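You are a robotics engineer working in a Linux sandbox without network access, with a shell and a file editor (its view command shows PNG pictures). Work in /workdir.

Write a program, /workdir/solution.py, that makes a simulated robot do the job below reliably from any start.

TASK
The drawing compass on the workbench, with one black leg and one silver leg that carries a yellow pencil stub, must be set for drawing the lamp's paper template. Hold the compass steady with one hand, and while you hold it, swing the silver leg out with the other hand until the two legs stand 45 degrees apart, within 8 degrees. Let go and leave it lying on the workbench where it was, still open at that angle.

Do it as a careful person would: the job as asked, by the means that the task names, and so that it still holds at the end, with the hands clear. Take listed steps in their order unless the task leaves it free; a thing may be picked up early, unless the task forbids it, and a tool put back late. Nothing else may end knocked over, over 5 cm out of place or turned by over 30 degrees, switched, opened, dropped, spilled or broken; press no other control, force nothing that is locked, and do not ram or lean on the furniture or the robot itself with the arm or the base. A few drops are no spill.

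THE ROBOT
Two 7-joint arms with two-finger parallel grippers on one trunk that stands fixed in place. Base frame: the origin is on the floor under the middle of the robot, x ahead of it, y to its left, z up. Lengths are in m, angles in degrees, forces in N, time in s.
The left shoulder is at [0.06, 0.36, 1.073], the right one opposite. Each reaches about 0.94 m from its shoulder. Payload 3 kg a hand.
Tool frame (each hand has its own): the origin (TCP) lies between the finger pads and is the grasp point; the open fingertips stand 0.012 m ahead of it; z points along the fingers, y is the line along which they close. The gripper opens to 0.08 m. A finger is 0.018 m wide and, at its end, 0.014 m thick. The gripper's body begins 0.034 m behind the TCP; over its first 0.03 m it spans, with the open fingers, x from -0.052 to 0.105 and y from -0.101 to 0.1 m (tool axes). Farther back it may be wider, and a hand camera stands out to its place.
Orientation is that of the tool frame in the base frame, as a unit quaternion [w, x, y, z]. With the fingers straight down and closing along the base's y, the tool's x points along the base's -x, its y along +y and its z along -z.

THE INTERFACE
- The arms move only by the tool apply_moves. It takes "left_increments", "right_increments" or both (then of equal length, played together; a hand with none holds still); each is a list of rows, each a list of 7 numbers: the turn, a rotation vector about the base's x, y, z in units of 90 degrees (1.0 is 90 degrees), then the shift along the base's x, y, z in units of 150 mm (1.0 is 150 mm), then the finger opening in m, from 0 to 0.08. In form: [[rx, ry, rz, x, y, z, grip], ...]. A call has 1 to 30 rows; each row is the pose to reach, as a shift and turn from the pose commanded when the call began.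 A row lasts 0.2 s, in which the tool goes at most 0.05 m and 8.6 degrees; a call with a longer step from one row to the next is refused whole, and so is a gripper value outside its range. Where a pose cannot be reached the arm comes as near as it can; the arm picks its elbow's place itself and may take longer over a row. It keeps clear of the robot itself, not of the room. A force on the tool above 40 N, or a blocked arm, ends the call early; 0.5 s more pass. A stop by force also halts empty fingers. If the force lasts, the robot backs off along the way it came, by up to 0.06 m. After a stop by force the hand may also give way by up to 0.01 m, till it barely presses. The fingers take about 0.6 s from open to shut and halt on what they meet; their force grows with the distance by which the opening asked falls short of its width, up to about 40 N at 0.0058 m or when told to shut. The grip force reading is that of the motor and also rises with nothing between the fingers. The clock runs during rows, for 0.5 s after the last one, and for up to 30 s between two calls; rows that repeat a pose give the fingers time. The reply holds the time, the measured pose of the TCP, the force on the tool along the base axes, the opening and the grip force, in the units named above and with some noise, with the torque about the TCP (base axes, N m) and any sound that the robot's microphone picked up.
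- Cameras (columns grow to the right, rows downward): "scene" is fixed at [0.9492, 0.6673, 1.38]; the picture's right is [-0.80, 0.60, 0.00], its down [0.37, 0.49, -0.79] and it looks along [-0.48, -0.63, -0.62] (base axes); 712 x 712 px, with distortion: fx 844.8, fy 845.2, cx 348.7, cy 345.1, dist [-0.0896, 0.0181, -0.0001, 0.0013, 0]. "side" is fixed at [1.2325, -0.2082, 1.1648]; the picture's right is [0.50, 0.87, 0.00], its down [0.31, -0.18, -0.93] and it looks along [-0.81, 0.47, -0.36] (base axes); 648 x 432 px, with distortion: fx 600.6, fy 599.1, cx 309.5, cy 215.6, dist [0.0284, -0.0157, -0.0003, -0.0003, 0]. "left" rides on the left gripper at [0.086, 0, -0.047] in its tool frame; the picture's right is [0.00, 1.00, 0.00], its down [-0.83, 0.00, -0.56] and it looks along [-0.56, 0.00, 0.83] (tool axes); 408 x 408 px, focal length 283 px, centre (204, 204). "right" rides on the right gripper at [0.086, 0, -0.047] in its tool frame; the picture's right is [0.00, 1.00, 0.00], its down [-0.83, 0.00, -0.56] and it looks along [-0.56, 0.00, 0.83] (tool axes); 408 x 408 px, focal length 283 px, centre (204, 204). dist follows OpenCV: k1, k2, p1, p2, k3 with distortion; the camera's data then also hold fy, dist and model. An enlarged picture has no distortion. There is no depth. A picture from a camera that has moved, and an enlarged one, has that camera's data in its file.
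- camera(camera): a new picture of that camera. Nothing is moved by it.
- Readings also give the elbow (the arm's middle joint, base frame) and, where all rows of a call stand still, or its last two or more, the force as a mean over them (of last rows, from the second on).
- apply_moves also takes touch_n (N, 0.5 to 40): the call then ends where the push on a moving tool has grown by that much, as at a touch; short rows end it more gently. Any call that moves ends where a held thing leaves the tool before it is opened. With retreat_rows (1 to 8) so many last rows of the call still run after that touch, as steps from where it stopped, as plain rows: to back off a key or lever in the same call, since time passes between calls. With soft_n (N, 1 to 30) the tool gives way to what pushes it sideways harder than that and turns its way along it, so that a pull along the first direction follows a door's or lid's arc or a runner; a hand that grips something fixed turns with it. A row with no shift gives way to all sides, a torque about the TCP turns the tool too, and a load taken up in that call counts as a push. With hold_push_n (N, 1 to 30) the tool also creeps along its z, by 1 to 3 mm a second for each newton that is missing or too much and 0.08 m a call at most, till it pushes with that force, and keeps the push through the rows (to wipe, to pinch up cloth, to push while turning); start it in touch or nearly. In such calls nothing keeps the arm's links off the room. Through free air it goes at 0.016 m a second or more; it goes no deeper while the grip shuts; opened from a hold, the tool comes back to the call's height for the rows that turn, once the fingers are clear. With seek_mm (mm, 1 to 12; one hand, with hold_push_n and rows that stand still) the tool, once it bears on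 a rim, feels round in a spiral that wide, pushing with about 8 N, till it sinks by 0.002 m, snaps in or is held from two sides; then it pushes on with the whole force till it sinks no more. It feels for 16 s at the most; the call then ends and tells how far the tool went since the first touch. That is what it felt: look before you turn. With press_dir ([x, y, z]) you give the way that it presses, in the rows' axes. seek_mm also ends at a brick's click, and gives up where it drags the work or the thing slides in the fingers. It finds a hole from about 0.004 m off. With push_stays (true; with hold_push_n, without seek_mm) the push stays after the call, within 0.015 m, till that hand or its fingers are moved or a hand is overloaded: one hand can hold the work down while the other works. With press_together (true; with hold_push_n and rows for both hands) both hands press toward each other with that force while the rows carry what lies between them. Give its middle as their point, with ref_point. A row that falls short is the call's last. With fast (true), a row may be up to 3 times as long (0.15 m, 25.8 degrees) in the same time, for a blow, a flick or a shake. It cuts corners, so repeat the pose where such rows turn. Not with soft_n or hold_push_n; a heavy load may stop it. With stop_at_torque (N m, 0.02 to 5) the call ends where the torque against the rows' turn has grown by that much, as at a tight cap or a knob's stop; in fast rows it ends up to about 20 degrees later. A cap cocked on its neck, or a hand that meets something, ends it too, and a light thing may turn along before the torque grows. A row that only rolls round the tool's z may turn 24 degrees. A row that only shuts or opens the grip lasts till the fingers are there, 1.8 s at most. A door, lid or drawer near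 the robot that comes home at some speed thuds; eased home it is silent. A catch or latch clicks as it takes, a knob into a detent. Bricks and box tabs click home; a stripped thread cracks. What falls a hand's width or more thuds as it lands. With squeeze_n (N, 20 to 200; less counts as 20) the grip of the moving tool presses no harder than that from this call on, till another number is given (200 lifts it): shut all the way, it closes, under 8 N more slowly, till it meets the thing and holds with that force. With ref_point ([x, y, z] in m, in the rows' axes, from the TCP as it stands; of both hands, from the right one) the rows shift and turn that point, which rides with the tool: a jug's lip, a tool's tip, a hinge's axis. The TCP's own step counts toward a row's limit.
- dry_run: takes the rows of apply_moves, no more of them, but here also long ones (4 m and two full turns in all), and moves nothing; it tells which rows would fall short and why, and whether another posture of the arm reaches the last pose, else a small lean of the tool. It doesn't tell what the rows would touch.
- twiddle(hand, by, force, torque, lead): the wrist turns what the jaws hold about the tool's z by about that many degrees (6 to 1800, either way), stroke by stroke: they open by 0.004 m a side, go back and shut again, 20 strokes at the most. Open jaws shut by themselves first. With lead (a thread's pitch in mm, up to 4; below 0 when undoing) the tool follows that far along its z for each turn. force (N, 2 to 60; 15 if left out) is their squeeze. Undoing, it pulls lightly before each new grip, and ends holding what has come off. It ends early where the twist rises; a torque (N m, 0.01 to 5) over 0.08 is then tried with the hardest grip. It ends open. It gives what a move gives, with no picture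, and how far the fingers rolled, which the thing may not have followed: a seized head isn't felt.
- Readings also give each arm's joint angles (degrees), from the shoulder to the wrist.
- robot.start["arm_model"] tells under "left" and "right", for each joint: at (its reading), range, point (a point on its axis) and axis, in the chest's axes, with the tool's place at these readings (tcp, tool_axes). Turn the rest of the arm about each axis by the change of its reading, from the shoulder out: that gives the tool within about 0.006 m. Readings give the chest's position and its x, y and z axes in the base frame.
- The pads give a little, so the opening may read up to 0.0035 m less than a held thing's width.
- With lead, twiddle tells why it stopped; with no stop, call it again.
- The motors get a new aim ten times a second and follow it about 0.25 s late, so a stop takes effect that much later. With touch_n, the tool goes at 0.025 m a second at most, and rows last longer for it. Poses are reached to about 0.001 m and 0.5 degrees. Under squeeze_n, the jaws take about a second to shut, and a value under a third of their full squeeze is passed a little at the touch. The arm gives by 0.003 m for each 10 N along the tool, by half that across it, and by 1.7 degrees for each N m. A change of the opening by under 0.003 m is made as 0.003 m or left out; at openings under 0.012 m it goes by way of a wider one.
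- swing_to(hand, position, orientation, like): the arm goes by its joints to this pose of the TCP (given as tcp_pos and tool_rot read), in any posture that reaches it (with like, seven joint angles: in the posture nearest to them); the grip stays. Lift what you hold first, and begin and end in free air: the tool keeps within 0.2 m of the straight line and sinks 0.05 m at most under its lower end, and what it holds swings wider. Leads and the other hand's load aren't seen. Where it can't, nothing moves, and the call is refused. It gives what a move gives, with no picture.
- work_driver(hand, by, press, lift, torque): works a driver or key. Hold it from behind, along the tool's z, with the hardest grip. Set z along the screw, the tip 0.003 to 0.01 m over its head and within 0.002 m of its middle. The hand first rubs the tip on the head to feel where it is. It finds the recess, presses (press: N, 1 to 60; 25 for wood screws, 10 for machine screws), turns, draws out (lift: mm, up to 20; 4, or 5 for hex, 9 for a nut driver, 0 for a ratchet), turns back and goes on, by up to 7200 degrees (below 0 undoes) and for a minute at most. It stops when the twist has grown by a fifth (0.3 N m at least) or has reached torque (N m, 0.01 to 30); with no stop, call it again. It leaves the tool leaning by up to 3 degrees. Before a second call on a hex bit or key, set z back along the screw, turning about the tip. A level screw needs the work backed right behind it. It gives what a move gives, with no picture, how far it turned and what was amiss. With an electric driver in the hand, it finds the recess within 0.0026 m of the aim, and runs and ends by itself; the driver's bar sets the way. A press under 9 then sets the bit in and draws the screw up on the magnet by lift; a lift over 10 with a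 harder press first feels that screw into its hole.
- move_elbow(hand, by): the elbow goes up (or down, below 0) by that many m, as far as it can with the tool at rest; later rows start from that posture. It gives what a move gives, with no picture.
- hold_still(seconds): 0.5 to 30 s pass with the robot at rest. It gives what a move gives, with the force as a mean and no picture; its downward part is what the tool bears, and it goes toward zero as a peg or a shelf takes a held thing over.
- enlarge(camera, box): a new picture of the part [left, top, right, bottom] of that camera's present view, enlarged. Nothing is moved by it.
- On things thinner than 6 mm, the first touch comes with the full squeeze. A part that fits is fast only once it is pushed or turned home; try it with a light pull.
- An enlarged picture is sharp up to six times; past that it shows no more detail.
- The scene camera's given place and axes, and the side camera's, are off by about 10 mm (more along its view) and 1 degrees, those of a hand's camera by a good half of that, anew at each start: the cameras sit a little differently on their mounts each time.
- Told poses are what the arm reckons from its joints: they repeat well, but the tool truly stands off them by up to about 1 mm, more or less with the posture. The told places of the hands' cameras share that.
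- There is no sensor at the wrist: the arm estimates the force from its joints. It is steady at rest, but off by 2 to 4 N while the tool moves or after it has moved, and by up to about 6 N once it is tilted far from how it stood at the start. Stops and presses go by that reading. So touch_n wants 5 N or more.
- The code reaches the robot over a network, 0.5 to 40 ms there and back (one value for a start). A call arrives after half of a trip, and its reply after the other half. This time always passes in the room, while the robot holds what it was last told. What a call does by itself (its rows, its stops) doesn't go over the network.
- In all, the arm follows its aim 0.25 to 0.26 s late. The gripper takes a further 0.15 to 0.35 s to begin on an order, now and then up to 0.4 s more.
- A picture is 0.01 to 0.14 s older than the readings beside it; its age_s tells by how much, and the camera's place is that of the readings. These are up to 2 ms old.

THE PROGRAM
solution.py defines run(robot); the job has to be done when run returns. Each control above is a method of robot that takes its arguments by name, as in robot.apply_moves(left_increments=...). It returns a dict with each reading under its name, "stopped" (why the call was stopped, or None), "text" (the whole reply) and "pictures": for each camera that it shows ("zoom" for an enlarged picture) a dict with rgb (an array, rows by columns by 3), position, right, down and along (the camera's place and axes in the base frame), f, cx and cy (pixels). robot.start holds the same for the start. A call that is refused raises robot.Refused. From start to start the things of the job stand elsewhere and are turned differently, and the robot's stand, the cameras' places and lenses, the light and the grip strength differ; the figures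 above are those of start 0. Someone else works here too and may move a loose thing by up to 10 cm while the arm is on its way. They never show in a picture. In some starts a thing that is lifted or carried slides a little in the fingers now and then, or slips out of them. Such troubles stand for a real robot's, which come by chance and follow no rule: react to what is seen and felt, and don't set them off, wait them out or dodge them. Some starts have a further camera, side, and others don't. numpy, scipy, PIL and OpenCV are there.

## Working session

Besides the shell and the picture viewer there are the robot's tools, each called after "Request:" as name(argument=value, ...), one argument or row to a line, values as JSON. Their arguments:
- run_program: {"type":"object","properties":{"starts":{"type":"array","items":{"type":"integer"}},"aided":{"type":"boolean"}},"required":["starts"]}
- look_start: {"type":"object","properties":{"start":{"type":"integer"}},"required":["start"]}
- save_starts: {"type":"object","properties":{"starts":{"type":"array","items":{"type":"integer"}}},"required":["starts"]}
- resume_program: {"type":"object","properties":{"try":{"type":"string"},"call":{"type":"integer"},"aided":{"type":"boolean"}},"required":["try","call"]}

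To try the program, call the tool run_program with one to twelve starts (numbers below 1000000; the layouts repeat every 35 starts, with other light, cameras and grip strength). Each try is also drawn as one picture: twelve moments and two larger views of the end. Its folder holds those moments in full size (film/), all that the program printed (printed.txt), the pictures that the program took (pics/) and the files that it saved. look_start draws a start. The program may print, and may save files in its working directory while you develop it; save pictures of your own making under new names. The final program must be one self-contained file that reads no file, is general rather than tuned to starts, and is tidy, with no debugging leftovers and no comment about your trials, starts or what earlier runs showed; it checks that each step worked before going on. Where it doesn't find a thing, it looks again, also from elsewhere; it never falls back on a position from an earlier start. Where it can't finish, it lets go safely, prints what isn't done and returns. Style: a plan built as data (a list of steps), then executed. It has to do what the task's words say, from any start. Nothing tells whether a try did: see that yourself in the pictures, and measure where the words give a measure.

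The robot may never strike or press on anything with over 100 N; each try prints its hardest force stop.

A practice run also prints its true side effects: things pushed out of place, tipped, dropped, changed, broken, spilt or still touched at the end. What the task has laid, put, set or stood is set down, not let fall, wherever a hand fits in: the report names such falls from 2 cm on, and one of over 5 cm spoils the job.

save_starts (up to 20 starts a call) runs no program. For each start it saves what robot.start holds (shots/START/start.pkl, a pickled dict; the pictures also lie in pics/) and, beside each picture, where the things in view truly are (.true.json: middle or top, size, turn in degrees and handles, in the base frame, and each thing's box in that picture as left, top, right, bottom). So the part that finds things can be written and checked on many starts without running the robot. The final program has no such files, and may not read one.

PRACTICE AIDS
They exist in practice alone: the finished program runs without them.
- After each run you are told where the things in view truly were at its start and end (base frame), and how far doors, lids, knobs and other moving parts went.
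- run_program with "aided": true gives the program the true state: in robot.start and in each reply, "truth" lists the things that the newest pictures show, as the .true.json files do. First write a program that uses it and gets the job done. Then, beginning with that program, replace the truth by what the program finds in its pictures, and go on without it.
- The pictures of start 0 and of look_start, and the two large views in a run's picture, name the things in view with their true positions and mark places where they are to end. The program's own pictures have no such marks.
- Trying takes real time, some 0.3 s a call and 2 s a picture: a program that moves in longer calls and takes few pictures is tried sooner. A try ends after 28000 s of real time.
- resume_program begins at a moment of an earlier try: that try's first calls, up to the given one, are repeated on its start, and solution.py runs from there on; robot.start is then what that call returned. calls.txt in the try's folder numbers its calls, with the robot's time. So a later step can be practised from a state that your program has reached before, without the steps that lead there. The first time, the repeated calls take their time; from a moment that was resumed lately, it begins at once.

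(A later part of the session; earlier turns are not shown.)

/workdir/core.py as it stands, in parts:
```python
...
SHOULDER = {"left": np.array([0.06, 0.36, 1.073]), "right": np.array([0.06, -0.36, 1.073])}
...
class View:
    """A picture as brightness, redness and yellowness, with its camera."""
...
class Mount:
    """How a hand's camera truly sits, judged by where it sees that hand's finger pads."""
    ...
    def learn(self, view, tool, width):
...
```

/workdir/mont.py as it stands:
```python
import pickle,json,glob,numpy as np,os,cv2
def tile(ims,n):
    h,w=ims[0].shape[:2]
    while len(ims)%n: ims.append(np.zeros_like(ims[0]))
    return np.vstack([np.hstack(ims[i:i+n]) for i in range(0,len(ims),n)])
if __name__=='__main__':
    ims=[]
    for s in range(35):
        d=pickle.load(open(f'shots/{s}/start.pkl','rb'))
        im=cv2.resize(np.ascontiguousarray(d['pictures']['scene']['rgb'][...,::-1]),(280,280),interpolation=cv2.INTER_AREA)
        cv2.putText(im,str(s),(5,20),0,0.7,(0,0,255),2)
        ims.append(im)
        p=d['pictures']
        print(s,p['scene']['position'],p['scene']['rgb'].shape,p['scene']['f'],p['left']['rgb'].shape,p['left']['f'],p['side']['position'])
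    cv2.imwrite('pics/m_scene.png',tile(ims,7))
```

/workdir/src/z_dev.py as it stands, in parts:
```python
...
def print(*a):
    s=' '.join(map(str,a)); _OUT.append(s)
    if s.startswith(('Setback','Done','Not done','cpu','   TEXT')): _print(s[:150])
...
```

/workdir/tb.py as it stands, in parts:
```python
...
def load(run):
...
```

View /workdir/pics/z.png

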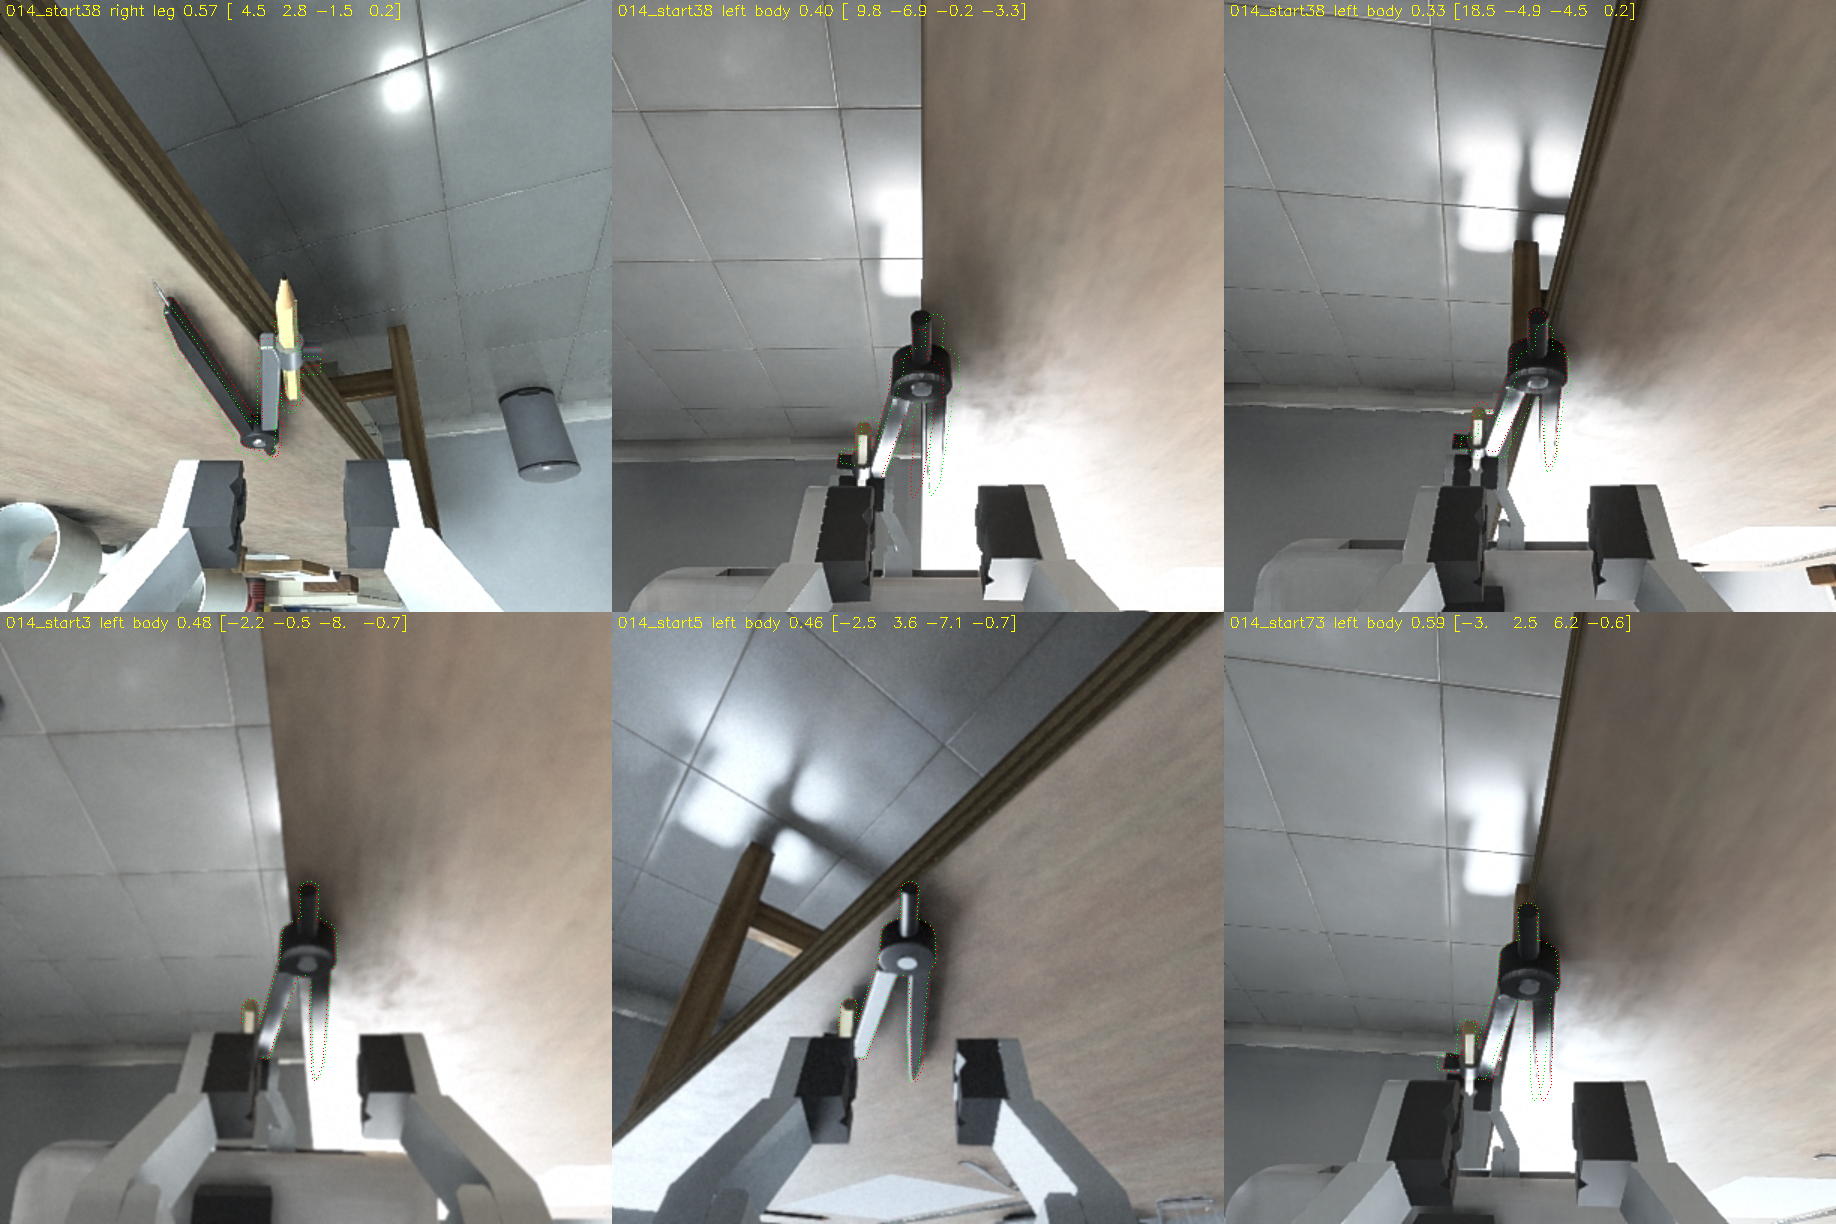

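```bash
cd /workdir && ls runs/014_start38/pics | head; cat runs/014_start38/pics/000_left.json; cat > tm.py <<'EOF'
import sys,glob,json
from core import *
from tb import load
from PIL import Image
def startpic(run,hand):
    j=json.load(open(f'runs/{run}/pics/000_{hand}.json')); j['rgb']=np.array(Image.open(f'runs/{run}/pics/000_{hand}.png').convert('RGB')); return j
if __name__=='__main__':
  for pat in sys.argv[1:]:
    for run in sorted(glob.glob('runs/'+pat)):
        run=run[5:]; L=[d for d in load(run) if 'hand' in d]
        for hand in SHOULDER:
            D=[d for d in L if d['hand']==hand][:8]
            if not D: continue
            singles=[]
            for d in D:
                m=Mount(); m.learn(View(d['pic']),d['tool'],d['width']); singles.append(m.error)
            print(run,hand,'final',np.round(D[-1]['error'],1),'| single-final:',' '.join('%s%s'%('O' if d['width']>0.07 else 'n',np.round(s-D[-1]['error']).astype(int)) for d,s in zip(D,singles)),flush=True)
EOF
python tm.py '014_*' '010_*' '009_*' | cut -c1-220
```

```text
000_left.json
000_left.png
000_right.json
000_right.png
000_scene.json
000_scene.png
000_side.json
000_side.png
001_scene.json
001_scene.png
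{"position": [0.4481, 0.2209, 1.0868], "right": [-0.0016, 1.0, -0.0022], "down": [0.828, 0.0024, 0.5607], "along": [0.5607, -0.001, -0.828], "f": 282.6, "cx": 204.0, "cy": 204.0, "age_s": 0.134}014_start3 left final [-2.2 -0.5 -8.  -0.7] | single-final: n[0 0 0 0]
014_start3 right final [-3.8 -2.4  0.6  0.6] | single-final: O[0 0 0 0] O[0 0 0 0] O[0 0 0 0] n[0 0 0 0] O[0 0 0 0] O[0 0 0 0] O[1 0 0 0] n[0 0 0 0]
014_start38 left final [18.5 -4.9 -4.5  0.2] | single-final: n[-9 -2  4 -3] n[0 0 0 0]
014_start38 right final [ 4.6  2.8 -1.5  0.2] | single-final: O[-1  0  1  0] O[0 0 0 0] O[0 0 0 0] n[-1 -1  0  0] O[0 0 0 0] O[0 0 0 0] O[0 0 0 0] n[0 0 0 0]
014_start4 left final [-0.3  0.7 -7.9  0.1] | single-final: O[0 0 0 0] O[-2 -1  1  0] O[-2 -1  1  0] O[-2 -1  2  0] O[0 0 0 0] O[-2 -1  2  0] n[ 1  1 -1  0] O[-3 -1  2  0]
014_start4 right final [ 6.4 -2.2 -3.7 -0.3] | single-final: n[ 0 -1  0  0] n[0 0 0 0]
014_start5 left final [-4.   2.9 -5.7 -0.7] | single-final: O[-1 -1  1  0] O[-1  0  0  0] O[-1  0  0  0] n[ 2  1 -2  0] O[0 0 0 0] O[-1  0  1  0] O[-1  0  1  0]
014_start5 right final [ 0.4 -2.7  4.6  0.3] | single-final: n[0 0 0 0]
014_start73 left final [-3.7  3.8  6.2 -0.1] | single-final: n[ 1 -1  0 -1] O[-2 -1  1  0] O[0 0 0 0] O[-2 -1  1  0] O[-2 -1  2  0] O[0 0 0 0] O[0 0 0 0] O[0 0 0 0]
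014_start73 right final [ 6.5  1.7 -5.2  0.2] | single-final: O[0 0 0 0] O[0 0 0 0] O[0 0 0 0] n[0 0 0 0] O[0 0 0 0] O[0 0 0 0] O[0 0 0 0] n[ 0  0 -1  0]
014_start8 left final [-3.4  0.3 -0.  -0.1] | single-final: n[0 0 0 0] n[-3  1  1  0]
014_start8 right final [ 1.4  1.3 -3.   0.6] | single-final: O[0 0 0 0] O[0 0 0 0] O[ 2  1 -1  0] O[0 1 0 0] O[0 0 0 0] O[ 0 -1  0  0] n[-1  0  0  0] O[0 0 0 0]
010_start10 left final [-8.3 -0.9  0.5 -0.2] | single-final: O[0 0 0 0] O[0 0 0 0] O[0 0 0 0] n[-1  0  0  0] O[0 0 0 0] O[0 0 0 0] O[-2  0  1  0]
010_start10 right final [-2.4  1.9  3.6 -0.5] | single-final: n[0 0 0 0]
010_start3 left final [-3.4 -0.6 -7.3 -0.2] | single-final: n[0 0 0 0] O[-2 -1  2  0] O[-2 -1  2  0] O[-2 -1  2  0] n[ 1  0 -1 -1] O[0 0 0 0] O[-3 -1  2  0] O[0 0 0 0]
010_start3 right final [-4.  -2.4  0.7  0.6] | single-final: O[0 0 0 0] O[0 0 0 0] O[0 0 0 0] n[0 1 0 0] O[0 0 0 0] O[0 0 0 0] O[0 0 0 0] n[0 0 0 0]
010_start30 left final [-12.7  -0.5  11.4  -0.1] | single-final: O[0 0 0 0] O[0 0 0 0] O[-1  0  0  0] n[-1  2  1  0] O[0 0 0 0] O[0 0 0 0] O[0 0 0 0]
010_start30 right final [-14.2   7.8   7.    0.3] | single-final: n[0 0 0 0]
010_start4 left final [-0.4  0.6 -7.8 -0. ] | single-final: O[0 0 0 0] O[0 0 0 0] O[-1 -1  1  0] n[ 0  0 -1  0] O[0 0 0 0] O[0 0 0 0] O[0 0 0 0] n[0 1 0 0]
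010_start4 right final [ 6.1 -1.9 -3.5  0.1] | single-final: n[ 0 -1  0  0] n[0 0 0 0]
010_start5 left final [-4.5  2.7 -5.2 -0.6] | single-final: O[0 0 0 0] O[0 0 0 0] O[1 0 0 0] n[ 2  1 -2  0] O[-1  0  0  0] O[0 0 0 0] O[-1  0  1  0]
010_start5 right final [ 0.8 -2.5  4.9  0.3] | single-final: n[0 0 0 0]
010_start8 left final [-3.5  0.3  0.1 -0.2] | single-final: n[0 0 0 0]
010_start8 right final [ 1.4  1.5 -3.   0.6] | single-final: O[0 0 0 0] O[0 0 0 0] O[ 2  1 -2  0] n[ 16  -4 -14  -2] O[0 0 0 0] O[0 0 0 0] O[0 0 0 0]
009_start1 left final [-15.8  -3.1  12.    0. ] | single-final: O[0 0 0 0] O[0 0 0 0] O[0 0 0 0] n[0 0 0 0] O[0 0 0 0] O[ 8  3 -6  0] O[0 0 0 0]
009_start1 right final [-7.5 -1.6  9.   0.5] | single-final: n[0 0 0 0]
009_start10 left final [-8.5 -1.   0.3 -0.2] | single-final: O[0 0 0 0] O[0 0 0 0] O[0 0 0 0] n[0 0 0 0] O[0 0 0 0] O[0 0 0 0] O[0 0 0 0] n[-1  0  0  0]
009_start10 right final [-2.6  1.7  3.8 -0.4] | single-final: n[0 0 0 0] n[0 0 0 0]
009_start16 left final [ 6.2 -5.5 -8.  -0. ] | single-final: n[0 0 0 0]
009_start16 right final [-5.6 -0.6  5.3  0.2] | single-final: O[0 0 0 0] O[0 0 0 0] O[0 0 0 0] n[-1 -1  0  0] O[0 0 0 0] O[0 0 0 0] O[0 0 0 0]
009_start20 left final [-3.8  5.4 -7.7 -0.3] | single-final: n[0 0 0 0]
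009_start20 right final [ 6.3  0.5 -7.3  0.1] | single-final: O[0 0 0 0] O[0 0 0 0] O[0 0 0 0] n[11  0 -8  0] O[-1 -1  0 -1] O[0 0 0 0] O[0 0 0 0]
009_start25 left final [-14.4  -9.4   6.5  -0.1] | single-final: n[0 0 0 0]
009_start25 right final [-1.6  1.5 -4.3 -0.2] | single-final: O[0 0 0 0] O[0 0 0 0] O[0 0 0 0] n[20 -3 -1  0] O[0 0 0 0] O[ 0 -1  0  0] O[0 0 0 0]
009_start26 left final [-6.1 -3.6  9.2 -0.5] | single-final: O[ 2  0 -1  0] O[0 0 0 0] O[0 0 0 0] n[13 -3 -9  0] O[ 2  1 -1  0] O[0 0 0 0] O[0 0 0 0]
009_start26 right final [-1.4 -5.7 -5.5 -0.3] | single-final: n[0 0 0 0]
009_start3 left final [-3.1 -0.8 -7.4 -0.3] | single-final: n[1 0 0 0] O[-1 -1  2  0] O[-2 -1  1  0] O[0 0 0 0] O[0 0 0 0] O[-3 -2  3  0] O[0 0 0 0] O[0 0 0 0]
009_start3 right final [-3.8 -2.4  0.8  0.6] | single-final: O[ 0  0 -1  0] O[0 0 0 0] O[0 0 0 0] n[  9  -3 -20  -1] O[0 0 0 0] O[0 0 0 0] O[0 0 0 0] O[0 0 0 0]
009_start4 left final [-0.3  0.7 -7.8 -0. ] | single-final: O[0 0 0 0] O[0 0 0 0] O[-1  0  1  0] n[2 0 0 0] O[-2 -1  1  0] O[-2 -1  2  0] O[-2 -1  2  0] n[10  0 -8  0]
009_start4 right final [ 6.4 -2.1 -3.6 -0.5] | single-final: n[0 0 0 0] n[0 0 1 0]
009_start5 left final [-3.6  3.3 -6.1 -0.6] | single-final: O[ 1  0 -1  0] O[-1  0  1  1] O[-2 -1  1  0] n[ 2  1 -1  0] O[-1  0  1  0] O[-1  0  0  0] O[0 0 0 0] n[ 2  1 -1  0]
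009_start5 right final [ 1.  -3.1  4.6  0.2] | single-final: n[-1  0  0  0] n[0 0 0 0] n[0 0 0 0]
009_start6 left final [ 0.1 -1.  -4.9 -0. ] | single-final: O[0 0 0 0] O[-3 -1  2  0] O[-1  0  1  0] n[-3  0  2  0] O[0 0 0 0] O[-2 -1  1  1] O[-2 -1  1  0]
009_start6 right final [-7.5  2.1  5.4 -0.4] | single-final: n[0 0 0 0]
009_start7 left final [-0.8  2.3 -5.7 -0.6] | single-final: O[-1 -1  1  0] O[0 0 0 0] O[0 0 0 0] n[-4  2  3  0] O[-1 -1  1  0] O[0 0 0 0] O[0 0 0 0]
009_start7 right final [-5.7  2.8  0.5  0.1] | single-final: n[0 0 0 0]
009_start8 left final [-6.8  1.6  1.5 -0. ] | single-final: n[0 0 0 0]
009_start8 right final [ 1.5  1.4 -3.   0.6] | single-final: O[0 0 0 0] O[0 0 0 0] O[0 0 0 0] n[-1  0  0  0] O[0 0 0 0] O[0 0 0 0] O[0 0 0 0] n[0 0 0 0]
```

```bash
cd /workdir && head -c 1500 runs/014_start38/calls.txt; python - <<'EOF'
import sys,glob,json
from core import *
from tb import load
from tm import startpic
from mont import tile
ims=[]
for run in sorted(glob.glob('runs/014_*')+glob.glob('runs/010_*')+glob.glob('runs/009_*')):
    run=run[5:]; L=[d for d in load(run) if 'hand' in d]; row=[]
    for hand in SHOULDER:
        D=[d for d in L if d['hand']==hand]
        p=startpic(run,hand); v=View(p)
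        # tool from the camera's told place: use the relation of a logged look
        d=D[0]; C=lambda q:np.vstack([np.c_[np.array([q['right'],q['down'],q['along']]).T,q['position']],[0,0,0,1]])
        tool=C(p)@np.linalg.inv(C(d['pic']))@d['tool']
        m=Mount(); m.learn(v,tool,0.08); e0=m.error.copy()
        n=[x for x in D if x['width']<0.03][0]; m.learn(View(n['pic']),n['tool'],n['width'])
        row.append('%s n=%2d start-final %-16s +hover %-16s'%(hand,len(D),np.round(e0-D[-1]['error']).astype(int),np.round(m.error-D[-1]['error']).astype(int)))
        ims.append(cv2.resize(p['rgb'][...,::-1],(200,200)))
    print('%-12s'%run,*row,flush=True)
cv2.imwrite('pics/z.png',tile(ims,8))
EOF
```

```text
1 0.1 s camera
2 9.5 s apply_moves
3 12.4 s apply_moves
4 12.4 s camera
5 14.3 s apply_moves
6 14.3 s camera
7 16.2 s apply_moves
8 16.2 s camera
9 24.3 s enlarge
10 31.0 s apply_moves
11 36.5 s apply_moves
12 36.5 s camera
13 39.9 s apply_moves
14 42.7 s apply_moves
15 43.6 s apply_moves
16 45.1 s apply_moves
17 46.0 s apply_moves
18 48.0 s apply_moves
19 48.0 s dry_run
20 49.1 s apply_moves
21 49.1 s dry_run
22 53.4 s apply_moves
23 55.1 s apply_moves
24 56.8 s apply_moves
25 59.1 s apply_moves
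26 64.0 s apply_moves
27 67.9 s apply_moves
28 67.9 s camera
29 69.9 s apply_moves
30 69.9 s camera
31 71.6 s apply_moves
32 71.6 s camera
33 79.7 s enlarge
34 86.1 s apply_moves
35 101.7 s apply_moves
36 101.7 s camera
37 104.9 s apply_moves
38 107.6 s apply_moves
39 108.5 s apply_moves
40 109.8 s apply_moves
41 110.9 s apply_moves
42 112.8 s apply_moves
43 112.8 s dry_run
44 119.3 s apply_moves
45 124.5 s apply_moves
46 124.5 s camera
47 127.8 s apply_moves
48 129.2 s apply_moves
49 130.2 s apply_moves
50 131.6 s apply_moves
51 132.5 s apply_moves
52 133.9 s apply_moves
53 134.8 s apply_moves
54 136.2 s apply_moves
55 137.1 s apply_moves
56 139.6 s apply_moves
57 144.9 s apply_moves
58 144.9 s dry_run
59 146.0 s apply_moves
60 146.0 s dry_run
61 149.7 s apply_moves
62 151.4 s apply_moves
63 153.3 s apply_moves
64 155.7 s apply_moves
65 160.9 s apply_moves
66 165.0 s apply_moves
67 165.0 s camera
68 166.9 s apply_moves
69 166.9 s camera
70 168.8 s apply_moves
71 168.9 s camera
72 17009_start1   left n= 7 start-final [0 0 0 0]        +hover [0 0 0 0]        right n= 1 start-final [1 0 0 0]        +hover [1 0 0 0]       
009_start10  left n=11 start-final [0 0 0 0]        +hover [0 0 0 0]        right n= 2 start-final [ 1  0 -1  0]    +hover [ 1  0 -1  0]   
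009_start16  left n= 1 start-final [-1  0  0  0]    +hover [-1  0  0  0]    right n= 7 start-final [0 0 0 0]        +hover [-2 -1  1  0]   
009_start20  left n= 1 start-final [0 0 0 0]        +hover [0 0 0 0]        right n= 7 start-final [0 0 0 0]        +hover [0 0 0 0]       
009_start25  left n= 1 start-final [0 0 0 0]        +hover [0 0 0 0]        right n= 7 start-final [0 0 0 0]        +hover [0 0 0 0]       
009_start26  left n= 7 start-final [ 2  0 -1  0]    +hover [ 1  0 -1  0]    right n= 1 start-final [0 0 0 0]        +hover [0 0 0 0]       
009_start3   left n=78 start-final [0 1 0 0]        +hover [0 1 0 0]        right n=68 start-final [-2 -1  1  0]    +hover [0 0 0 0]       
009_start4   left n=11 start-final [0 0 0 0]        +hover [ 1 -1  1 -1]    right n= 2 start-final [0 0 0 0]        +hover [0 0 0 0]       
009_start5   left n=15 start-final [ 1  0 -1  0]    +hover [ 1  0 -1  0]    right n= 3 start-final [0 0 0 0]        +hover [0 0 0 0]       
009_start6   left n= 7 start-final [0 0 0 0]        +hover [0 0 0 0]        right n= 1 start-final [1 0 0 0]        +hover [1 0 0 0]       
009_start7   left n= 7 start-final [0 0 0 0]        +hover [0 0 0 0]        right n= 1 start-final [14  6 -9 -1]    +hover [0 0 0 0]       
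009_start8   left n= 1 start-final [ 1  0 -1  0]    +hover [ 2  0 -1  0]    right n=15 start-final [0 0 0 0]        +hover [-1  0  0  0]   
010_start10  left n= 7 start-final [0 0 0 0]        +hover [0 0 0 0]        right n= 1 start-final [1 0 0 0]        +hover [1 0 0 0]       
010_start3   left n=84 start-final [0 1 0 0]        +hover [0 1 0 0]        right n=77 start-final [0 0 0 0]        +hover [ 2  0 -1  0]   
010_start30  left n= 7 start-final [0 0 0 0]        +hover [ 2  1 -1  0]    right n= 1 start-final [1 0 0 0]        +hover [0 0 0 0]       
010_start4   left n=11 start-final [0 0 0 0]        +hover [0 0 0 0]        right n= 2 start-final [ 0 -1  0  0]    +hover [ 0 -1  0  0]   
010_start5   left n= 7 start-final [ 2  1 -2  0]    +hover [ 2  1 -1  0]    right n= 1 start-final [1 0 0 0]        +hover [1 0 0 0]       
010_start8   left n= 1 start-final [0 0 0 0]        +hover [0 0 0 0]        right n= 7 start-final [0 0 0 0]        +hover [0 0 0 0]       
014_start3   left n= 1 start-final [-1  1  1  0]    +hover [-1  1  1  0]    right n=11 start-final [-2 -1  2  0]    +hover [0 0 0 0]       
014_start38  left n= 2 start-final [-12   3   8   1] +hover [-12   3   8   1] right n=19 start-final [0 0 0 0]        +hover [0 0 0 0]       
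014_start4   left n=10 start-final [0 0 0 0]        +hover [1 0 0 0]        right n= 2 start-final [ 0 -1  0  0]    +hover [ 0 -1  0  0]   
014_start5   left n= 7 start-final [ 2  0 -1  0]    +hover [ 1  0 -1  0]    right n= 1 start-final [1 0 0 0]        +hover [1 0 0 0]       
014_start73  left n=87 start-final [ 3  0 -1  0]    +hover [ 3  0 -1  0]    right n=89 start-final [0 0 0 0]        +hover [0 0 0 0]       
014_start8   left n= 2 start-final [0 0 0 0]        +hover [0 0 0 0]        right n=10 start-final [0 0 0 0]        +hover [0 0 0 0]       
```

View /workdir/pics/z.png

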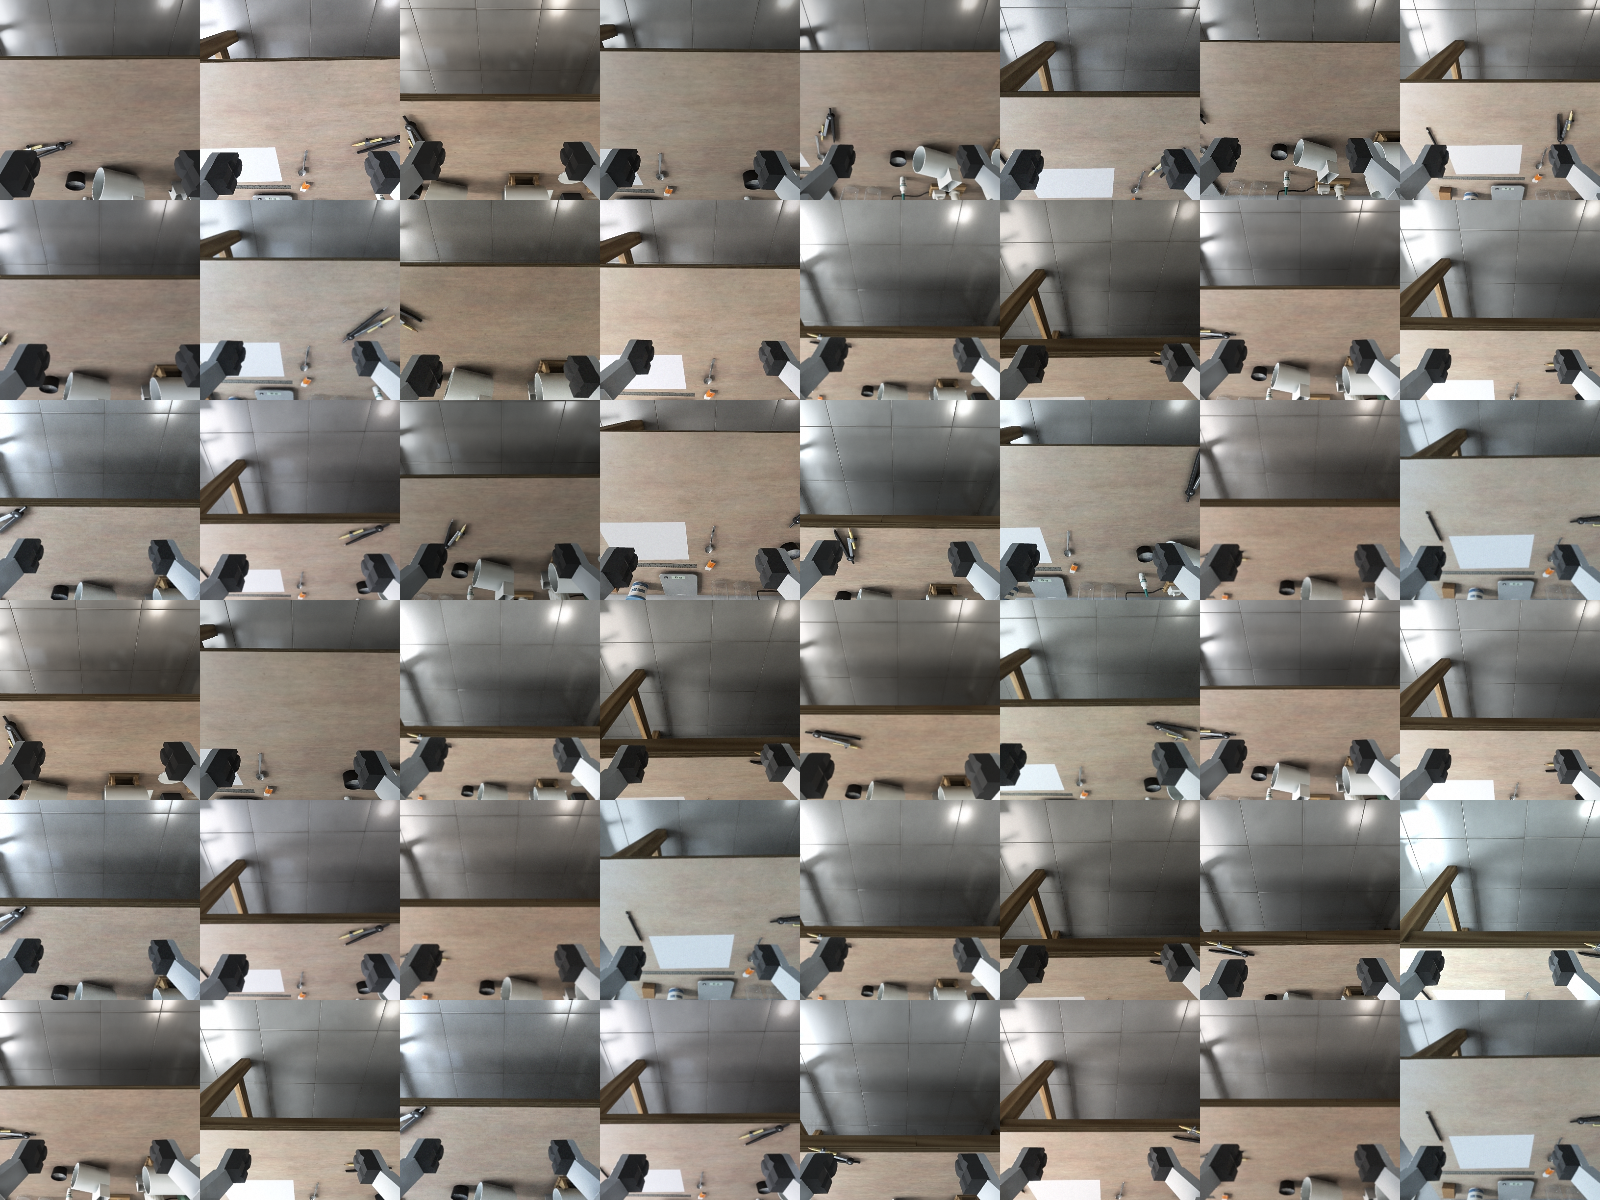

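```bash
cd /workdir && sed -n 44,66p runs/014_start73/calls.txt; cat > x_look.py <<'EOF'

def run(robot):
    print(robot.start['text'][:900])
    for t in robot.start.get('truth',[]): print(t)
    for c in ('right','left','scene','side'):
        try: r=robot.camera(camera=c)
        except Exception as e: print(c,e)
    for t in r.get('truth',[]): print(t)
    for c,box in (('right',[100,150,308,358]),('left',[100,150,308,358])):
        r=robot.enlarge(camera=c,box=box)
        for t in r.get('truth',[]): print(t)
EOF
cat core.py x_look.py > solution.py
```

```text
44 119.9 s apply_moves
45 121.0 s apply_moves
46 126.1 s apply_moves
47 126.1 s camera
48 129.3 s apply_moves
49 132.1 s apply_moves
50 133.0 s apply_moves
51 134.4 s apply_moves
52 135.4 s apply_moves
53 137.3 s apply_moves
54 137.3 s dry_run
55 139.4 s apply_moves
56 139.4 s dry_run
57 141.5 s apply_moves
58 141.5 s dry_run
59 142.0 s apply_moves
60 144.4 s apply_moves
61 146.7 s apply_moves
62 151.7 s apply_moves
63 153.6 s apply_moves
64 155.7 s apply_moves
65 161.0 s apply_moves
66 164.7 s apply_moves
```

Request:
resume_program(
  try="014_start73",
  call=57,
  aided=true,
)

```text
start 73: the program ran to its end; ended at 142 s after 6 calls; force stops 0; side effects: compass is still touched; compass leg is still touched; picture: runs/015_start73/film.png
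truly, at the start (base frame, m): drawing compass middle [0.855, -0.02, 0.786], turned -103.0 degrees; compass leg middle [0.828, -0.029, 0.784], turned to 12.0 degrees (shut 0.0, open 75.0)
truly, at the end (base frame, m): drawing compass middle [0.838, 0.0, 0.786], turned -83.0 degrees; compass leg middle [0.798, -0.011, 0.781], turned to 27.1 degrees (shut 0.0, open 75.0); pipe lamp body middle [1.208, 0.21, 0.836], turned -114.0 degrees
truly, parts that move: compass leg turns from 0 (shut) to 75 (open) degrees: 12 at the start, 12 to 27.1 on the way, 27.1 at the end
 0.0055
left_grasp_force: 44.4
left_joint angles: [16.0, 75.1, 5.1, 40.1, 9.0, 58.8, -69.0]
left_elbow: [0.372, 0.263, 1.075]
right_tcp_pos: [0.7833, -0.0462, 0.7964]
right_tool_rot: [0.13, -0.573, 0.804, 0.095]
right_force: [-4.2, -5.6, 0.3]
right_mean force: [-2.51, -5.93, -1.39]
right_moment: [0.41, -0.3, 0.75]
right_gripper_width: 0.009
right_grasp_force: 43.2
right_joint angles: [13.0, 60.0, 12.2, 71.0, 6.8, 38.5, -57.7]
right_elbow: [0.362, -0.2718, 1.1608]
right joints allow a turn about the tool's z of: [130.0, -170.0]
chest position: [-0.0001, 0.0001, 1.073]
chest axes: [[1.0, 0.0, 0.0], [0.0, 1.0, 0.0], [0.0, 0.0, 1.0]]
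{'name': 'drawing compass', 'centre': [0.837, 0.0, 0.786], 'size': [0.167, 0.022, 0.012], 'yaw': -83.0, 'tilt': 1, 'foot_top_z': [0.78, 0.793]}
{'name': 'compass leg', 'centre': [0.798, -0.012, 0.786], 'handles': [[0.798, -0.012, 0.786]], 'moves': 'turns', 'axis': [0.02, 0.01, -1.0], 'pivot': [0.831, 0.051, 0.787], 'now': 26.3, 'shut_open': [0.0, 75.0]}
{'name': 'drawing compass', 'centre': [0.837, 0.0, 0.786], 'size': [0.167, 0.022, 0.012], 'yaw': -83.0, 'tilt': 4, 'foot_top_z': [0.778, 0.794]}
{'name': 'compass leg', 'centre': [0.797, -0.01, 0.783], 'handles': [[0.797, -0.01, 0.783]], 'moves': 'turns', 'axis': [0.07, 0.02, -1.0], 'pivot': [0.831, 0.051, 0.787], 'now': 27.1, 'shut_open': [0.0, 75.0]}
{'name': 'pipe lamp body', 'centre': [1.208, 0.21, 0.836], 'size': [0.129, 0.089, 0.112], 'yaw': -114.0, 'tilt': 0, 'foot_top_z': [0.78, 0.892]}
{'name': 'drawing compass', 'centre': [0.837, 0.0, 0.786], 'size': [0.167, 0.022, 0.012], 'yaw': -83.0, 'tilt': 7, 'foot_top_z': [0.777, 0.794]}
{'name': 'compass leg', 'centre': [0.798, -0.011, 0.781], 'handles': [[0.798, -0.011, 0.781]], 'moves': 'turns', 'axis': [0.12, 0.03, -0.99], 'pivot': [0.831, 0.051, 0.787], 'now': 27.1, 'shut_open': [0.0, 75.0]}
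{'name': 'pipe lamp body', 'centre': [1.208, 0.21, 0.836], 'size': [0.129, 0.089, 0.112], 'yaw': -114.0, 'tilt': 0, 'foot_top_z': [0.78, 0.892]}
{'name': 'drawing compass', 'centre': [0.838, 0.0, 0.786], 'size': [0.167, 0.022, 0.012], 'yaw': -83.0, 'tilt': 7, 'foot_top_z': [0.777, 0.794]}
{'name': 'compass leg', 'centre': [0.798, -0.011, 0.781], 'handles': [[0.798, -0.011, 0.781]], 'moves': 'turns', 'axis': [0.12, 0.03, -0.99], 'pivot': [0.831, 0.051, 0.787], 'now': 27.1, 'shut_open': [0.0, 75.0]}
{'name': 'pipe lamp body', 'centre': [1.208, 0.21, 0.836], 'size': [0.129, 0.089, 0.112], 'yaw': -114.0, 'tilt': 0, 'foot_top_z': [0.78, 0.892]}
```

```bash
cd /workdir && ls runs/015_start73/pics | grep png | tail -8; python - <<'EOF'
import cv2,glob
from mont import tile
fs=sorted(glob.glob('runs/015_start73/pics/*.png'))[-6:]
print(fs)
cv2.imwrite('pics/z.png',tile([cv2.resize(cv2.imread(f),(560,560)) for f in fs],3))
EOF
```

```text
077_right.png
078_left.png
079_scene.png
080_side.png
081_zoom.png
082_zoom.png
['runs/015_start73/pics/077_right.png', 'runs/015_start73/pics/078_left.png', 'runs/015_start73/pics/079_scene.png', 'runs/015_start73/pics/080_side.png', 'runs/015_start73/pics/081_zoom.png', 'runs/015_start73/pics/082_zoom.png']
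```

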